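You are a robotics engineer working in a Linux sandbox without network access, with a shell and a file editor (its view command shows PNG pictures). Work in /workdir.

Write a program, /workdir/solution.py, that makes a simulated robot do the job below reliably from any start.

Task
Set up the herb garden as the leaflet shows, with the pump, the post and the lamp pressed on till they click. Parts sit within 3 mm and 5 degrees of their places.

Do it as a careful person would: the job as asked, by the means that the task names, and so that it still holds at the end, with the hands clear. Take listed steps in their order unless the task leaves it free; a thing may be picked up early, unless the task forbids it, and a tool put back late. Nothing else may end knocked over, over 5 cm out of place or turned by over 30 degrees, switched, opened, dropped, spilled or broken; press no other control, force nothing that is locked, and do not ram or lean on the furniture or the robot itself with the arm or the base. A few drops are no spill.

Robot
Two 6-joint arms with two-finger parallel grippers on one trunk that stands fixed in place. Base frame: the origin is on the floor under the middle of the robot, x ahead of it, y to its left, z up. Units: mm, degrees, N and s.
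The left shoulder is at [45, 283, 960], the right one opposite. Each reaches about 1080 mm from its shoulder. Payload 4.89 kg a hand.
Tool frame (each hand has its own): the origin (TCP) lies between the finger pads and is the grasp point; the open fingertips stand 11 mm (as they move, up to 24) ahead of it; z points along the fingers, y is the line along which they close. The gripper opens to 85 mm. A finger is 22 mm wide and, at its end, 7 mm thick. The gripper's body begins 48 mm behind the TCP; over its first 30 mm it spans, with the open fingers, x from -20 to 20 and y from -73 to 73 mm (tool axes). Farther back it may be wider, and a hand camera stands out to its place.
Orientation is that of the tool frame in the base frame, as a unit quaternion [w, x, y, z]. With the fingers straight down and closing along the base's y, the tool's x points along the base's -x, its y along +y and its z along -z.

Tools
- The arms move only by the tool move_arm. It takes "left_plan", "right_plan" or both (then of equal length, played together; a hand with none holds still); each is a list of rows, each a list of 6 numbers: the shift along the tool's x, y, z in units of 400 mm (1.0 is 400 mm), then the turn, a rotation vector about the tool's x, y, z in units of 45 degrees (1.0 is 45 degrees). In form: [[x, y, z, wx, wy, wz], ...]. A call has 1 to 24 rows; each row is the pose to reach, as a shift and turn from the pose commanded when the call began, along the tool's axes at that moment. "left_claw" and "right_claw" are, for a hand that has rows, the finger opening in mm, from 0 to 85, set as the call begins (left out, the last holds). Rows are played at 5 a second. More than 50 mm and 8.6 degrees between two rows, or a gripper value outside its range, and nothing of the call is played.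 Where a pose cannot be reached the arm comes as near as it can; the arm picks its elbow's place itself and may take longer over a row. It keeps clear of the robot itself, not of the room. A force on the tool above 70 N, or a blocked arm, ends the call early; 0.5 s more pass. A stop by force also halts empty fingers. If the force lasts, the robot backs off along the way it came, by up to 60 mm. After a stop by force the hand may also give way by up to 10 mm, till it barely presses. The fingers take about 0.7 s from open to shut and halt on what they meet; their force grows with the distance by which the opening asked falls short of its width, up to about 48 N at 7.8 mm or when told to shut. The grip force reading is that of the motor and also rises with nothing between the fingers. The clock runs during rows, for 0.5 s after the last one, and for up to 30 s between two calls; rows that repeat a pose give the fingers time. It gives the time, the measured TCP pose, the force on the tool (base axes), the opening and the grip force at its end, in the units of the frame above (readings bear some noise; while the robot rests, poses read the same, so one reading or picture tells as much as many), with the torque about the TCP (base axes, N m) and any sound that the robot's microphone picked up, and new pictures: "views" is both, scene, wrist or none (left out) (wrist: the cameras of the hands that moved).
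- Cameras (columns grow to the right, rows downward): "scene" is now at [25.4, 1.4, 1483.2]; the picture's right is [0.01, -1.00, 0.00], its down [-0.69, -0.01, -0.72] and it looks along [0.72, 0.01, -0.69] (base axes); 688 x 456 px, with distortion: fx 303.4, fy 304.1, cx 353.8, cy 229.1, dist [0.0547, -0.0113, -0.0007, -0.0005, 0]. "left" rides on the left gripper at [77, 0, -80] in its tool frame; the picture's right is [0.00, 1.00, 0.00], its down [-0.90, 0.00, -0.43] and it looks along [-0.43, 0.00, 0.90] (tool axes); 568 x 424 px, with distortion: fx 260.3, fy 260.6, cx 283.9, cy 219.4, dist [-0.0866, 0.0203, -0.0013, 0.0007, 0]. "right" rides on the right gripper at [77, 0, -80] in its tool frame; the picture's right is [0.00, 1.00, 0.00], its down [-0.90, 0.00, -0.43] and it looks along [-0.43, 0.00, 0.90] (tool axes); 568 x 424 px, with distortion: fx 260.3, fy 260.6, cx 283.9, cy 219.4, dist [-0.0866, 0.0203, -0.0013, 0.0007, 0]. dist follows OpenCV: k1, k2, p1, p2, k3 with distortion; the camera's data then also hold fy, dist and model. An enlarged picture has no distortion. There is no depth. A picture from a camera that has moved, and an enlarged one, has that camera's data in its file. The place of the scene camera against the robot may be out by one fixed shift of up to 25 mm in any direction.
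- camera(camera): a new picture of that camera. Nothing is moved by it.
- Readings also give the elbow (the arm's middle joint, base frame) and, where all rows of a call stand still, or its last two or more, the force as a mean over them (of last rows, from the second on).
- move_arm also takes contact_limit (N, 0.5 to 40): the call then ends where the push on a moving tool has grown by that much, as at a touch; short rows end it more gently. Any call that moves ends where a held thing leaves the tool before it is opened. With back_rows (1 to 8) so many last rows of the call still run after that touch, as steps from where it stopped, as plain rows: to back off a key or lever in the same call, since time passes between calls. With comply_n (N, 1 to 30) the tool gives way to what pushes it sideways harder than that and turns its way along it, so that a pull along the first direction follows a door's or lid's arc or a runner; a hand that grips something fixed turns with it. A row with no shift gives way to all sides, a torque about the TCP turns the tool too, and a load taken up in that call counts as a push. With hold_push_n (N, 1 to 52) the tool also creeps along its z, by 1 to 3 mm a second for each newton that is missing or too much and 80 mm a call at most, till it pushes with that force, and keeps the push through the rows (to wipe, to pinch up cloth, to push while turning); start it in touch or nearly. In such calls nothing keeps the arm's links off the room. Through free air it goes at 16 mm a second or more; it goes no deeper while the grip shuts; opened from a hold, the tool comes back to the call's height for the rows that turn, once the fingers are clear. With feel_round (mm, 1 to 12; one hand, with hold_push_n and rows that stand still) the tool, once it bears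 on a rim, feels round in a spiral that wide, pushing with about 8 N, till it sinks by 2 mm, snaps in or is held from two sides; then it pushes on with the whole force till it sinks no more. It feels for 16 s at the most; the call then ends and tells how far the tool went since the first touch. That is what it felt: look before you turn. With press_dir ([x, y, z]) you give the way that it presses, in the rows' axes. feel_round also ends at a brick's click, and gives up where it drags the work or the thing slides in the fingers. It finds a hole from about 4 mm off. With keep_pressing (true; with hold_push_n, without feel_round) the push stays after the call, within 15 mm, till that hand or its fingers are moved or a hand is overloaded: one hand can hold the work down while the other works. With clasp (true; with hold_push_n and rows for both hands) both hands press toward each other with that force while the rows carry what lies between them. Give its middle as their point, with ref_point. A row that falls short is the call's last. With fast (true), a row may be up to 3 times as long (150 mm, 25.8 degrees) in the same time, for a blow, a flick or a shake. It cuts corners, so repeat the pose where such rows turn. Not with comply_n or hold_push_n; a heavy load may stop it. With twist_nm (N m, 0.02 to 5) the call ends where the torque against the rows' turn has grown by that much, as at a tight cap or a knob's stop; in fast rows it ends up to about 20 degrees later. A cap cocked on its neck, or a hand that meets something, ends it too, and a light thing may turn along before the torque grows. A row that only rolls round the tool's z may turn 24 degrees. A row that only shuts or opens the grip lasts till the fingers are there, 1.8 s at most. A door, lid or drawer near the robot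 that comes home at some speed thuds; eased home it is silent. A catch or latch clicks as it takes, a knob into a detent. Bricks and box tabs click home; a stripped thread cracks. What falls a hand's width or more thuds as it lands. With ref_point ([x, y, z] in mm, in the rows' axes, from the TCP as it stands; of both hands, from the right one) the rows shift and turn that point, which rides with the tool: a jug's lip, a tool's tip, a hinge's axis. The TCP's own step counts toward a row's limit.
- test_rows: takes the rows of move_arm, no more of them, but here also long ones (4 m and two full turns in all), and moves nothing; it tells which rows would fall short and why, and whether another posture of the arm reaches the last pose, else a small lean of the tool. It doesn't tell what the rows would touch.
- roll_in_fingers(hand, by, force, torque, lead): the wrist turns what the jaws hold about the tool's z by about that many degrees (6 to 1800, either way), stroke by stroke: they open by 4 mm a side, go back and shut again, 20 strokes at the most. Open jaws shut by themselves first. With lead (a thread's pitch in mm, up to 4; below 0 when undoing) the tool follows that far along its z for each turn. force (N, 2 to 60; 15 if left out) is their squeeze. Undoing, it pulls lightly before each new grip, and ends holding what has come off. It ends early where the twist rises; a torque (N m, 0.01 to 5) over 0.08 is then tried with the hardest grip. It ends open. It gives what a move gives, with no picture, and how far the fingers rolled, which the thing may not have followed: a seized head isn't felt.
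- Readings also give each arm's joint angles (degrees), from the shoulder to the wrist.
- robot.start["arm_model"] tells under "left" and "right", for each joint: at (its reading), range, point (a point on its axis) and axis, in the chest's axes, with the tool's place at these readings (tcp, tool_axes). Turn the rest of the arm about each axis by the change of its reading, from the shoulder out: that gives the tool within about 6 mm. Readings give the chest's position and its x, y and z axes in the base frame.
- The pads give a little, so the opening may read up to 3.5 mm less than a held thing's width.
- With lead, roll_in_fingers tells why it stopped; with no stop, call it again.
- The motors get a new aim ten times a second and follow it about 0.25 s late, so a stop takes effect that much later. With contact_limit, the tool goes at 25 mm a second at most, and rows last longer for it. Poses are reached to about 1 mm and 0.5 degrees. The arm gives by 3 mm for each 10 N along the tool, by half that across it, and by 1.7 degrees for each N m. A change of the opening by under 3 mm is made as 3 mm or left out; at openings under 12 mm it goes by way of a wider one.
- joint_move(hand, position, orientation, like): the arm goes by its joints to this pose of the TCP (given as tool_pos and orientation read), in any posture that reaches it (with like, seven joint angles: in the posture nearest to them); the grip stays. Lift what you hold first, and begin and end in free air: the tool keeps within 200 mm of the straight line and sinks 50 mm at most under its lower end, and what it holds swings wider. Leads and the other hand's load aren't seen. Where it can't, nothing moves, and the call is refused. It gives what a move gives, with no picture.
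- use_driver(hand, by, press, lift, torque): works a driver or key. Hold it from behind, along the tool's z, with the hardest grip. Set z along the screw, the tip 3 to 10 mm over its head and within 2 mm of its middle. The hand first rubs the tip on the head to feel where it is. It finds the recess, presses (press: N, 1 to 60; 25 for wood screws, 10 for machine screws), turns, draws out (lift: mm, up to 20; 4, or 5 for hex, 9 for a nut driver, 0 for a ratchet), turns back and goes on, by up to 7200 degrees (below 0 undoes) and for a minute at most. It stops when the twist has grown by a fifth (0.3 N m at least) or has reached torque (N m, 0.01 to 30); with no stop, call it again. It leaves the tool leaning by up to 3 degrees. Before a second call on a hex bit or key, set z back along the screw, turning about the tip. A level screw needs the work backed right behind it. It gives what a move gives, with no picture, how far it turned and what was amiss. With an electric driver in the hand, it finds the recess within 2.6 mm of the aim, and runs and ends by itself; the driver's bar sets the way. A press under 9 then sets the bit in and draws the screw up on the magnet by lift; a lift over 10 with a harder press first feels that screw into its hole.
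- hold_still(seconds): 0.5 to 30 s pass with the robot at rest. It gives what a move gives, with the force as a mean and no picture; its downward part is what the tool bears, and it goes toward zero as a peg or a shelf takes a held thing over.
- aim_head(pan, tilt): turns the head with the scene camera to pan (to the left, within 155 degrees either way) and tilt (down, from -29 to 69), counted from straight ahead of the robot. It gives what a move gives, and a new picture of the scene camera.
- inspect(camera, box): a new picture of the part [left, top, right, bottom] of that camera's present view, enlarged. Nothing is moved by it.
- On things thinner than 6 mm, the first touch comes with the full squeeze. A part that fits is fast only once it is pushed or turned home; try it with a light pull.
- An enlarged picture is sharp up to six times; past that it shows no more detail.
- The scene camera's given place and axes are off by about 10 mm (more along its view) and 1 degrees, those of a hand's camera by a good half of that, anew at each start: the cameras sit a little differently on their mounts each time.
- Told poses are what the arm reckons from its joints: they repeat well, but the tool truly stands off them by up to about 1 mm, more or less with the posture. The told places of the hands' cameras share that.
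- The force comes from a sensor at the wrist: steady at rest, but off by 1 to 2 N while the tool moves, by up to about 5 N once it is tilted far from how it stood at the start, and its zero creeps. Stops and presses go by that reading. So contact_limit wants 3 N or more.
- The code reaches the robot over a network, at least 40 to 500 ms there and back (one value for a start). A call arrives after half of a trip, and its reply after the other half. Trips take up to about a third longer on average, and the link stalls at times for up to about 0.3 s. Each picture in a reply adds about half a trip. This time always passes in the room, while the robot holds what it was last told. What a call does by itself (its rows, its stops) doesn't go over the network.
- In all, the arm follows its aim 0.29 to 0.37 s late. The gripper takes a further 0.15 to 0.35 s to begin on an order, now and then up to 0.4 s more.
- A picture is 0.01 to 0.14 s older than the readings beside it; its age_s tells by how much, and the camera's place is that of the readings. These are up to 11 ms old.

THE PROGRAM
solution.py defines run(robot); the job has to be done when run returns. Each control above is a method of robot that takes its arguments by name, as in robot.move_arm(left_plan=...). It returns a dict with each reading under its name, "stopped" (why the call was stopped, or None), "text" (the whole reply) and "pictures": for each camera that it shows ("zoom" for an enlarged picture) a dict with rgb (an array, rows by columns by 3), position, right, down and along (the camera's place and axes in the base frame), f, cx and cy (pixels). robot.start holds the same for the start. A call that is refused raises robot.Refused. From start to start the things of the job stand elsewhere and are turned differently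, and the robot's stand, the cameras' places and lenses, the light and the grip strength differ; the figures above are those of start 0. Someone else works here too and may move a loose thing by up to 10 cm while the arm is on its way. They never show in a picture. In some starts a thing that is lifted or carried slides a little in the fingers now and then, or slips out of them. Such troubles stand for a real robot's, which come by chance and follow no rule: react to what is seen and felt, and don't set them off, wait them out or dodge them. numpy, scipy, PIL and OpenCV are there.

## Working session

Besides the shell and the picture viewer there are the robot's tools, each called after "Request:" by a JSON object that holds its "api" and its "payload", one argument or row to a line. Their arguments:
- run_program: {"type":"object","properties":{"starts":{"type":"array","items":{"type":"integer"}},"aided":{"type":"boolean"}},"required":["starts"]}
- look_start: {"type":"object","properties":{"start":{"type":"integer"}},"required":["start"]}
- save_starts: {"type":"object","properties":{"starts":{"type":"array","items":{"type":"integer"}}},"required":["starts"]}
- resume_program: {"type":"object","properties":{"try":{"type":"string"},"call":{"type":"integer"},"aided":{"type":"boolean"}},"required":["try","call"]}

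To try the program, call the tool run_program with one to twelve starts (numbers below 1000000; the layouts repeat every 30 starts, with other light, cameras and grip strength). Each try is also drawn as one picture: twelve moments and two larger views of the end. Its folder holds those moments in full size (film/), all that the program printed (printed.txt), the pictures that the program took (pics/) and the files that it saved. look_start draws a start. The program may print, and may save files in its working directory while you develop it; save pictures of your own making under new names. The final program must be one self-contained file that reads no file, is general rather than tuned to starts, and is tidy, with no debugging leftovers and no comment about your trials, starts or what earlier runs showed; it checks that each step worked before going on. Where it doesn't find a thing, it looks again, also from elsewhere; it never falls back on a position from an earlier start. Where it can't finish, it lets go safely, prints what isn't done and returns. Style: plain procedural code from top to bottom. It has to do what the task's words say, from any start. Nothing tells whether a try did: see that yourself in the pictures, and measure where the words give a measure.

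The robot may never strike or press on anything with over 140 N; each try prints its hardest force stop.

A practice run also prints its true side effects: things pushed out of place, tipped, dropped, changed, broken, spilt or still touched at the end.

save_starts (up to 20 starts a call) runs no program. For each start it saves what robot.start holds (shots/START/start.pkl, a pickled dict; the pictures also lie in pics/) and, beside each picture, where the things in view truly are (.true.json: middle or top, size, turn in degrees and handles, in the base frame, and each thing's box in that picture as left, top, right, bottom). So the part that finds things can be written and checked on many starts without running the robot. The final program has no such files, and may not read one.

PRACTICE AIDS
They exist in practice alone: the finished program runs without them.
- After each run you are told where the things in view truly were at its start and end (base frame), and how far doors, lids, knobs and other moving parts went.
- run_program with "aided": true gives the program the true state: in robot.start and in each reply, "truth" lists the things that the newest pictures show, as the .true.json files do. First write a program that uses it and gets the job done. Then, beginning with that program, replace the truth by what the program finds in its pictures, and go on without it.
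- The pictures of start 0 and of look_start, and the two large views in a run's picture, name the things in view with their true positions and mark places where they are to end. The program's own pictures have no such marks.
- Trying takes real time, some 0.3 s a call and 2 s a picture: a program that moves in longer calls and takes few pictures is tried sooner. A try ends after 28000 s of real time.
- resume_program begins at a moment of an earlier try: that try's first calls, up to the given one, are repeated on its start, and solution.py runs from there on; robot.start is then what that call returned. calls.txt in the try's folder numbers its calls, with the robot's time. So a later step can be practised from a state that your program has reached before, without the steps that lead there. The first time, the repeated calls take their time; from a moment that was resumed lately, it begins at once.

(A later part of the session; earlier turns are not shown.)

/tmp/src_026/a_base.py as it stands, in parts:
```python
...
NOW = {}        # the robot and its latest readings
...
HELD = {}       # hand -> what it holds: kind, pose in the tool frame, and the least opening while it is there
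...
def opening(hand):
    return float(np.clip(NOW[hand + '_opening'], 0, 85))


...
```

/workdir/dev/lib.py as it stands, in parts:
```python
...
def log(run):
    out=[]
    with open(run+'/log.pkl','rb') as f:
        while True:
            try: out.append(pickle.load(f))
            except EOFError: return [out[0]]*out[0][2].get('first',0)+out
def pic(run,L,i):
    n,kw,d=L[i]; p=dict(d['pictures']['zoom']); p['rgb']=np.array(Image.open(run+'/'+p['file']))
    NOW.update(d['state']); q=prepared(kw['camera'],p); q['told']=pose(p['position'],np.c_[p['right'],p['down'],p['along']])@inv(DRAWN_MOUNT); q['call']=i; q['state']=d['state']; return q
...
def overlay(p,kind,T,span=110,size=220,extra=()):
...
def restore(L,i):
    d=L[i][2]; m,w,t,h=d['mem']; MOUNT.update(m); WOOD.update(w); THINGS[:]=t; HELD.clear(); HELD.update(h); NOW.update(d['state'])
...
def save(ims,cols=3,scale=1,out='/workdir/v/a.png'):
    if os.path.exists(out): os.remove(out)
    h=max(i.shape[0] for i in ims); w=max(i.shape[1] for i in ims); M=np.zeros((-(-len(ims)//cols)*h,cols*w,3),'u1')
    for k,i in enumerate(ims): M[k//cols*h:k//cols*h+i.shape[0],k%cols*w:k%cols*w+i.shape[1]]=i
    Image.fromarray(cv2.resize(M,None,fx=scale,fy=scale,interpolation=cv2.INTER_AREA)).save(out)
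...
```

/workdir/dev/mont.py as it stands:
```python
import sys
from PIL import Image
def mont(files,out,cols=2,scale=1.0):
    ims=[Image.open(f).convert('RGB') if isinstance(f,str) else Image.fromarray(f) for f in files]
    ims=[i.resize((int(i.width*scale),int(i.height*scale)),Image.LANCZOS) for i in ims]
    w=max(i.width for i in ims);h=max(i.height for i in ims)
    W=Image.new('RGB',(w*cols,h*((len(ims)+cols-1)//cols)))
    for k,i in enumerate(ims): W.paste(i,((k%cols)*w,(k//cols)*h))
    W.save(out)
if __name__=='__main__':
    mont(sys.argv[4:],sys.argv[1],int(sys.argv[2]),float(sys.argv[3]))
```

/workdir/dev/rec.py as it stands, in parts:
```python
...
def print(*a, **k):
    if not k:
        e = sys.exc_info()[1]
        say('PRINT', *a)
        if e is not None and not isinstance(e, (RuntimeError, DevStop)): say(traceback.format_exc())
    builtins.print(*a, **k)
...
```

View /workdir/v/a.png

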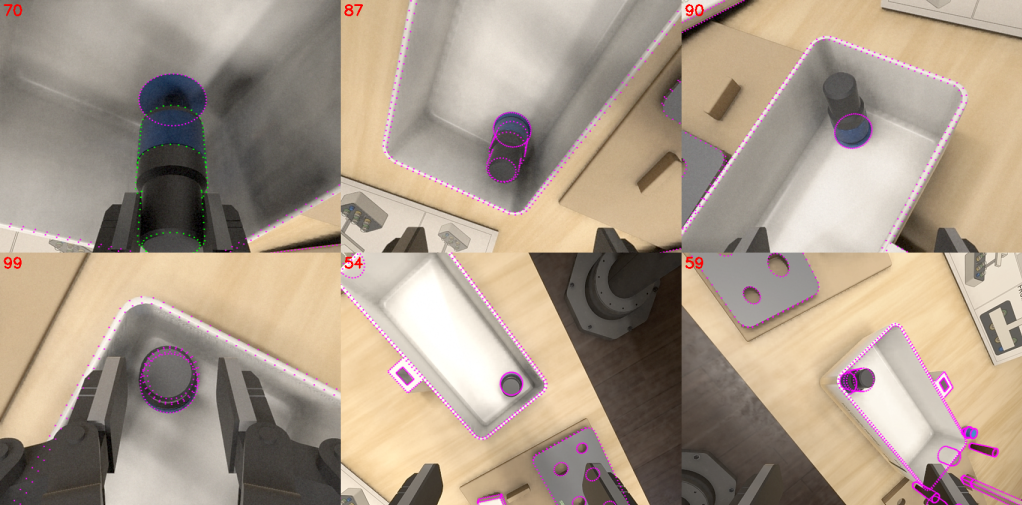

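```bash
cd /workdir && for r in 027_start63 027_start64 027_start70 027_start83; do echo $r; awk '/ fit /{k=$4} k=="dome" && /=fit_load|=lower|=line_up|hand_over r/{ if($3=="=fit_load") printf "%s L %s %s %s %s %s %s ", $1,$4,$5,$6,$7,$8,$9; else if($3=="=line_up") printf "goal %s %s %s %s ",$4,$5,$6,$7; else if($3=="=lower") printf "-> %s\n",$4; else printf "HO "}' runs/$r/trace.txt | sed 's/dome<//g' | cut -c1-170; done
```

```text
027_start63
224 L 0.64 -1.8 -0.1 32.6 y-149.6 t167.9> goal <800.1 74.7 861.5 y-40.9 -> 8.42
229 L 0.62 -1.9 -0.1 32.6 y-149.6 t167.9> goal <800.4 74.3 861.1 y-40.9 -> 1.13
240 L 0.51 -0.0 0.1 31.1 y-164.7 t179.7> goal <718.9 64.1 860.6 y-130.1 -> 0.28
252 L 0.68 1.8 0.1 31.8 y164.8 t167.6> goal <628.3 56.9 861.2 y-175.2 -> -1.11
264 L 0.50 -1.7 -0.1 31.4 y179.9 t179.8> goal <756.2 116.0 860.7 y-145.6 -> 7.11
269 L 0.60 -4.1 -0.1 32.4 y179.9 t179.8> goal <754.1 115.0 861.5 y-145.6 -> -2.24
HO 286 L 0.73 9.5 0.0 26.5 y-179.8 t125.8> 306 L 0.39 -2.1 0.0 36.6 y60.5 t167.8> goal <677.2 108.3 866.1 y154.6 -> 13.20
311 L 0.48 -4.4 0.0 37.2 y60.5 t167.8> goal <676.2 109.8 867.4 y154.6 -> 14.21
-> 15.21
027_start64
268 L 0.62 -0.1 -0.0 30.9 y-135.1 t179.7> goal <851.5 -17.1 860.8 y166.7 -> -2.12
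280 L 0.47 -0.6 0.0 29.8 y164.6 t179.9> goal <765.9 -20.7 859.8 y-133.9 -> -1.29
291 L 0.59 -0.2 -0.1 30.2 y179.9 t179.5> goal <680.8 -22.3 859.8 y-163.7 -> 6.89
296 L 0.71 1.0 -0.1 28.5 y179.9 t179.5> goal <681.8 -21.8 857.9 y-163.7 -> 0.74
307 L 0.70 -0.0 -0.1 31.2 y-179.9 t179.6> goal <807.5 31.0 860.8 y-163.4 -> -1.83
HO 323 L 0.72 -7.9 -0.0 10.6 y-47.6 t24.3> 337 L 0.68 1.7 0.1 32.2 y119.5 t167.9> goal <716.3 30.1 861.5 y-178.6 -> 6.66
342 L 0.63 -0.8 0.1 33.1 y119.5 t167.9> goal <713.7 29.7 861.8 y-178.4 -> 7.66
-> -0.84
027_start70
239 L 0.66 0.2 0.1 31.3 y-135.0 t179.8> goal <723.6 71.6 860.8 y-117.4 -> -1.16
250 L 0.57 -2.4 -0.0 30.8 y-164.7 t168.1> goal <809.5 72.4 860.4 y107.6 -> -0.86
263 L 0.62 -4.3 -0.1 33.3 y-179.6 t156.2> goal <890.0 71.5 861.6 y63.4 -> 6.49
268 L 0.57 -4.5 -0.1 32.8 y-179.6 t156.2> goal <890.0 72.0 861.1 y63.4 -> -1.20
279 L 0.64 -0.4 0.0 30.9 y-179.8 t179.8> goal <766.9 23.4 860.7 y-162.2 -> -0.79
291 L 0.74 2.0 -0.0 32.5 y149.5 t167.9> goal <848.2 28.7 861.7 y167.8 -> 7.28
296 L 0.70 1.8 -0.1 32.4 y149.5 t167.9> goal <847.4 28.5 861.7 y167.6 -> -0.98
027_start83
236 L 0.51 -4.4 0.0 33.2 y-180.0 t156.1> goal <876.2 101.6 861.9 y58.5 -> 5.96
241 L 0.59 -4.4 0.0 33.2 y-180.0 t156.1> goal <876.1 101.5 862.2 y58.6 -> -2.06
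254 L 0.58 -1.7 -0.1 31.4 y-164.6 t168.2> goal <796.6 107.5 860.7 y103.9 -> 6.15
259 L 0.60 -2.4 -0.1 30.5 y-164.6 t168.2> goal <796.5 108.3 859.9 y103.8 -> -0.93
272 L 0.53 -0.8 -0.0 30.4 y180.0 t179.9> goal <709.4 113.3 859.7 y-151.5 -> -0.63
284 L 0.35 3.1 -0.0 38.4 y115.1 t144.4> goal <818.2 161.1 862.1 y178.8 -> 7.04
289 L 0.74 2.9 -0.0 38.4 y115.1 t144.5> goal <823.9 145.7 862.2 y-136.2 -> 6.36
-> 6.46
-> 5.86
-> 5.96
-> 5.46
-> 5.06
-> 4.26
HO 315 L 0.75 -3.4 -0.0 8.1 y30.4 t11.9> 329 L 0.68 1.7 0.0 32.2 y60.6 t168.2> goal <750.3 159.1 861.0 y-136.3 -> -1.15
```

```bash
cd /workdir && python3 - <<'E'
exec(open('/workdir/dev/lib.py').read())
ims=[]
for run,i in (('027_start70',238),('027_start64',322),('027_start83',314)):
    run='/workdir/runs/'+run; L=log(run); i=max(j for j in range(i+1) if L[j][0]=='inspect')
    restore(L,i+1); H=dict(HELD); p=pic(run,L,i); h=p['hand']; T=p['tool']@H[h]['pose']
    print(i,opening(h),NOW[h+'_gripper_force'],H[h]['width'])
    ims.append(overlay(p,'dome',T,70,400))
save(ims,3,1)
L=log('/workdir/runs/027_start70')
for i in range(256,272):
    n,kw,d=L[i]; print(i,n,len(kw.get('right_plan',[])),kw.get('right_claw'),d['state']['right_wrist_force'],d['state']['right_moment'],d['state']['right_opening'],d['state']['right_gripper_force'])
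print(L[263][2]['text'][:900] if L[263][0]=='move_arm' else L[264][2]['text'][:900])
E
```

```text
238 37.2 9.9 39.547826086956526
322 37.9 11.1 39.65217391304348
314 37.7 9.9 39.65217391304348
256 inspect 0 None [0.0, 0.5, 0.7] [-0.07, -0.02, 0.03] 55.7 0.0
257 move_arm 13 None [0.1, 0.8, 1.2] [-0.09, -0.03, 0.04] 55.7 0.0
258 move_arm 3 35.047826086956526 [0.0, 0.7, 1.3] [-0.11, -0.04, 0.04] 37.5 16.4
259 move_arm 7 None [-0.1, 0.3, -0.1] [-0.04, 0.02, 0.0] 37.5 16.3
260 move_arm 24 None [-0.5, -0.4, -0.2] [0.07, -0.06, -0.04] 37.5 15.5
261 move_arm 2 None [0.2, -0.3, -0.3] [0.06, 0.06, -0.01] 37.5 16.5
262 inspect 0 None [0.2, -0.3, -0.3] [0.06, 0.06, -0.01] 37.5 16.5
263 move_arm 2 None [-0.1, -0.6, 0.0] [0.09, 0.04, -0.01] 37.5 16.5
264 move_arm 9 None [-0.1, -0.6, 0.1] [0.05, 0.01, 0.01] 40.0 26.1
265 move_arm 4 None [-0.4, -0.5, -0.7] [0.12, -0.06, -0.02] 40.3 32.6
266 move_arm 2 None [-0.1, -0.5, -0.8] [0.09, -0.04, -0.03] 40.3 32.5
267 inspect 0 None [-0.1, -0.5, -0.8] [0.09, -0.04, -0.03] 40.3 32.5
268 move_arm 2 None [0.0, -0.8, 0.0] [0.11, 0.02, 0.0] 40.3 32.2
269 move_arm 8 None [0.1, -0.1, 0.1] [0.03, 0.0, -0.02] 40.3 32.3
270 move_arm 10 49.547826086956526 [-0.1, -0.2, -0.3] [0.05, 0.03, -0.02] 49.3 0.1
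271 inspect 0 None [-0.1, -0.2, -0.3] [0.05, 0.03, -0.02] 49.3 0.1
time: 772.2
left_tool_pos: [489.9, 339.8, 1090.0]
left_orientation: [-0.001, -0.001, 1.0, 0.0]
left_wrist_force: [0.5, 0.6, 0.4]
left_moment: [-0.1, 0.08, 0.0]
left_opening: 85.1
left_gripper_force: 0.0
left_joint angles: [-7.3, -9.8, 0.0, 106.7, 96.8, 90.0, -7.1]
left_elbow: [-10.9, 404.0, 1378.9]
right_tool_pos: [890.1, 70.8, 878.1]
right_orientation: [-0.106, 0.833, 0.514, 0.176]
right_wrist_force: [-0.1, -0.6, 0.0]
right_moment: [0.09, 0.04, -0.01]
right_opening: 37.5
right_gripper_force: 16.5
right_joint angles: [18.5, 66.6, 0.0, 32.1, 116.2, 73.7, 137.7]
right_elbow: [427.9, -290.0, 1129.0]
right joints allow a turn about the tool's z of: [30.0, -310.0]
chest position: [-0.2, -0.1, 960.1]
chest axes: [[1.0, 0.0, 0.0001], [0.0, 1.0, 0.0], [-0.0001, 0.0, 1.0]]
head pan, tilt: [0.8, 38.0]
```

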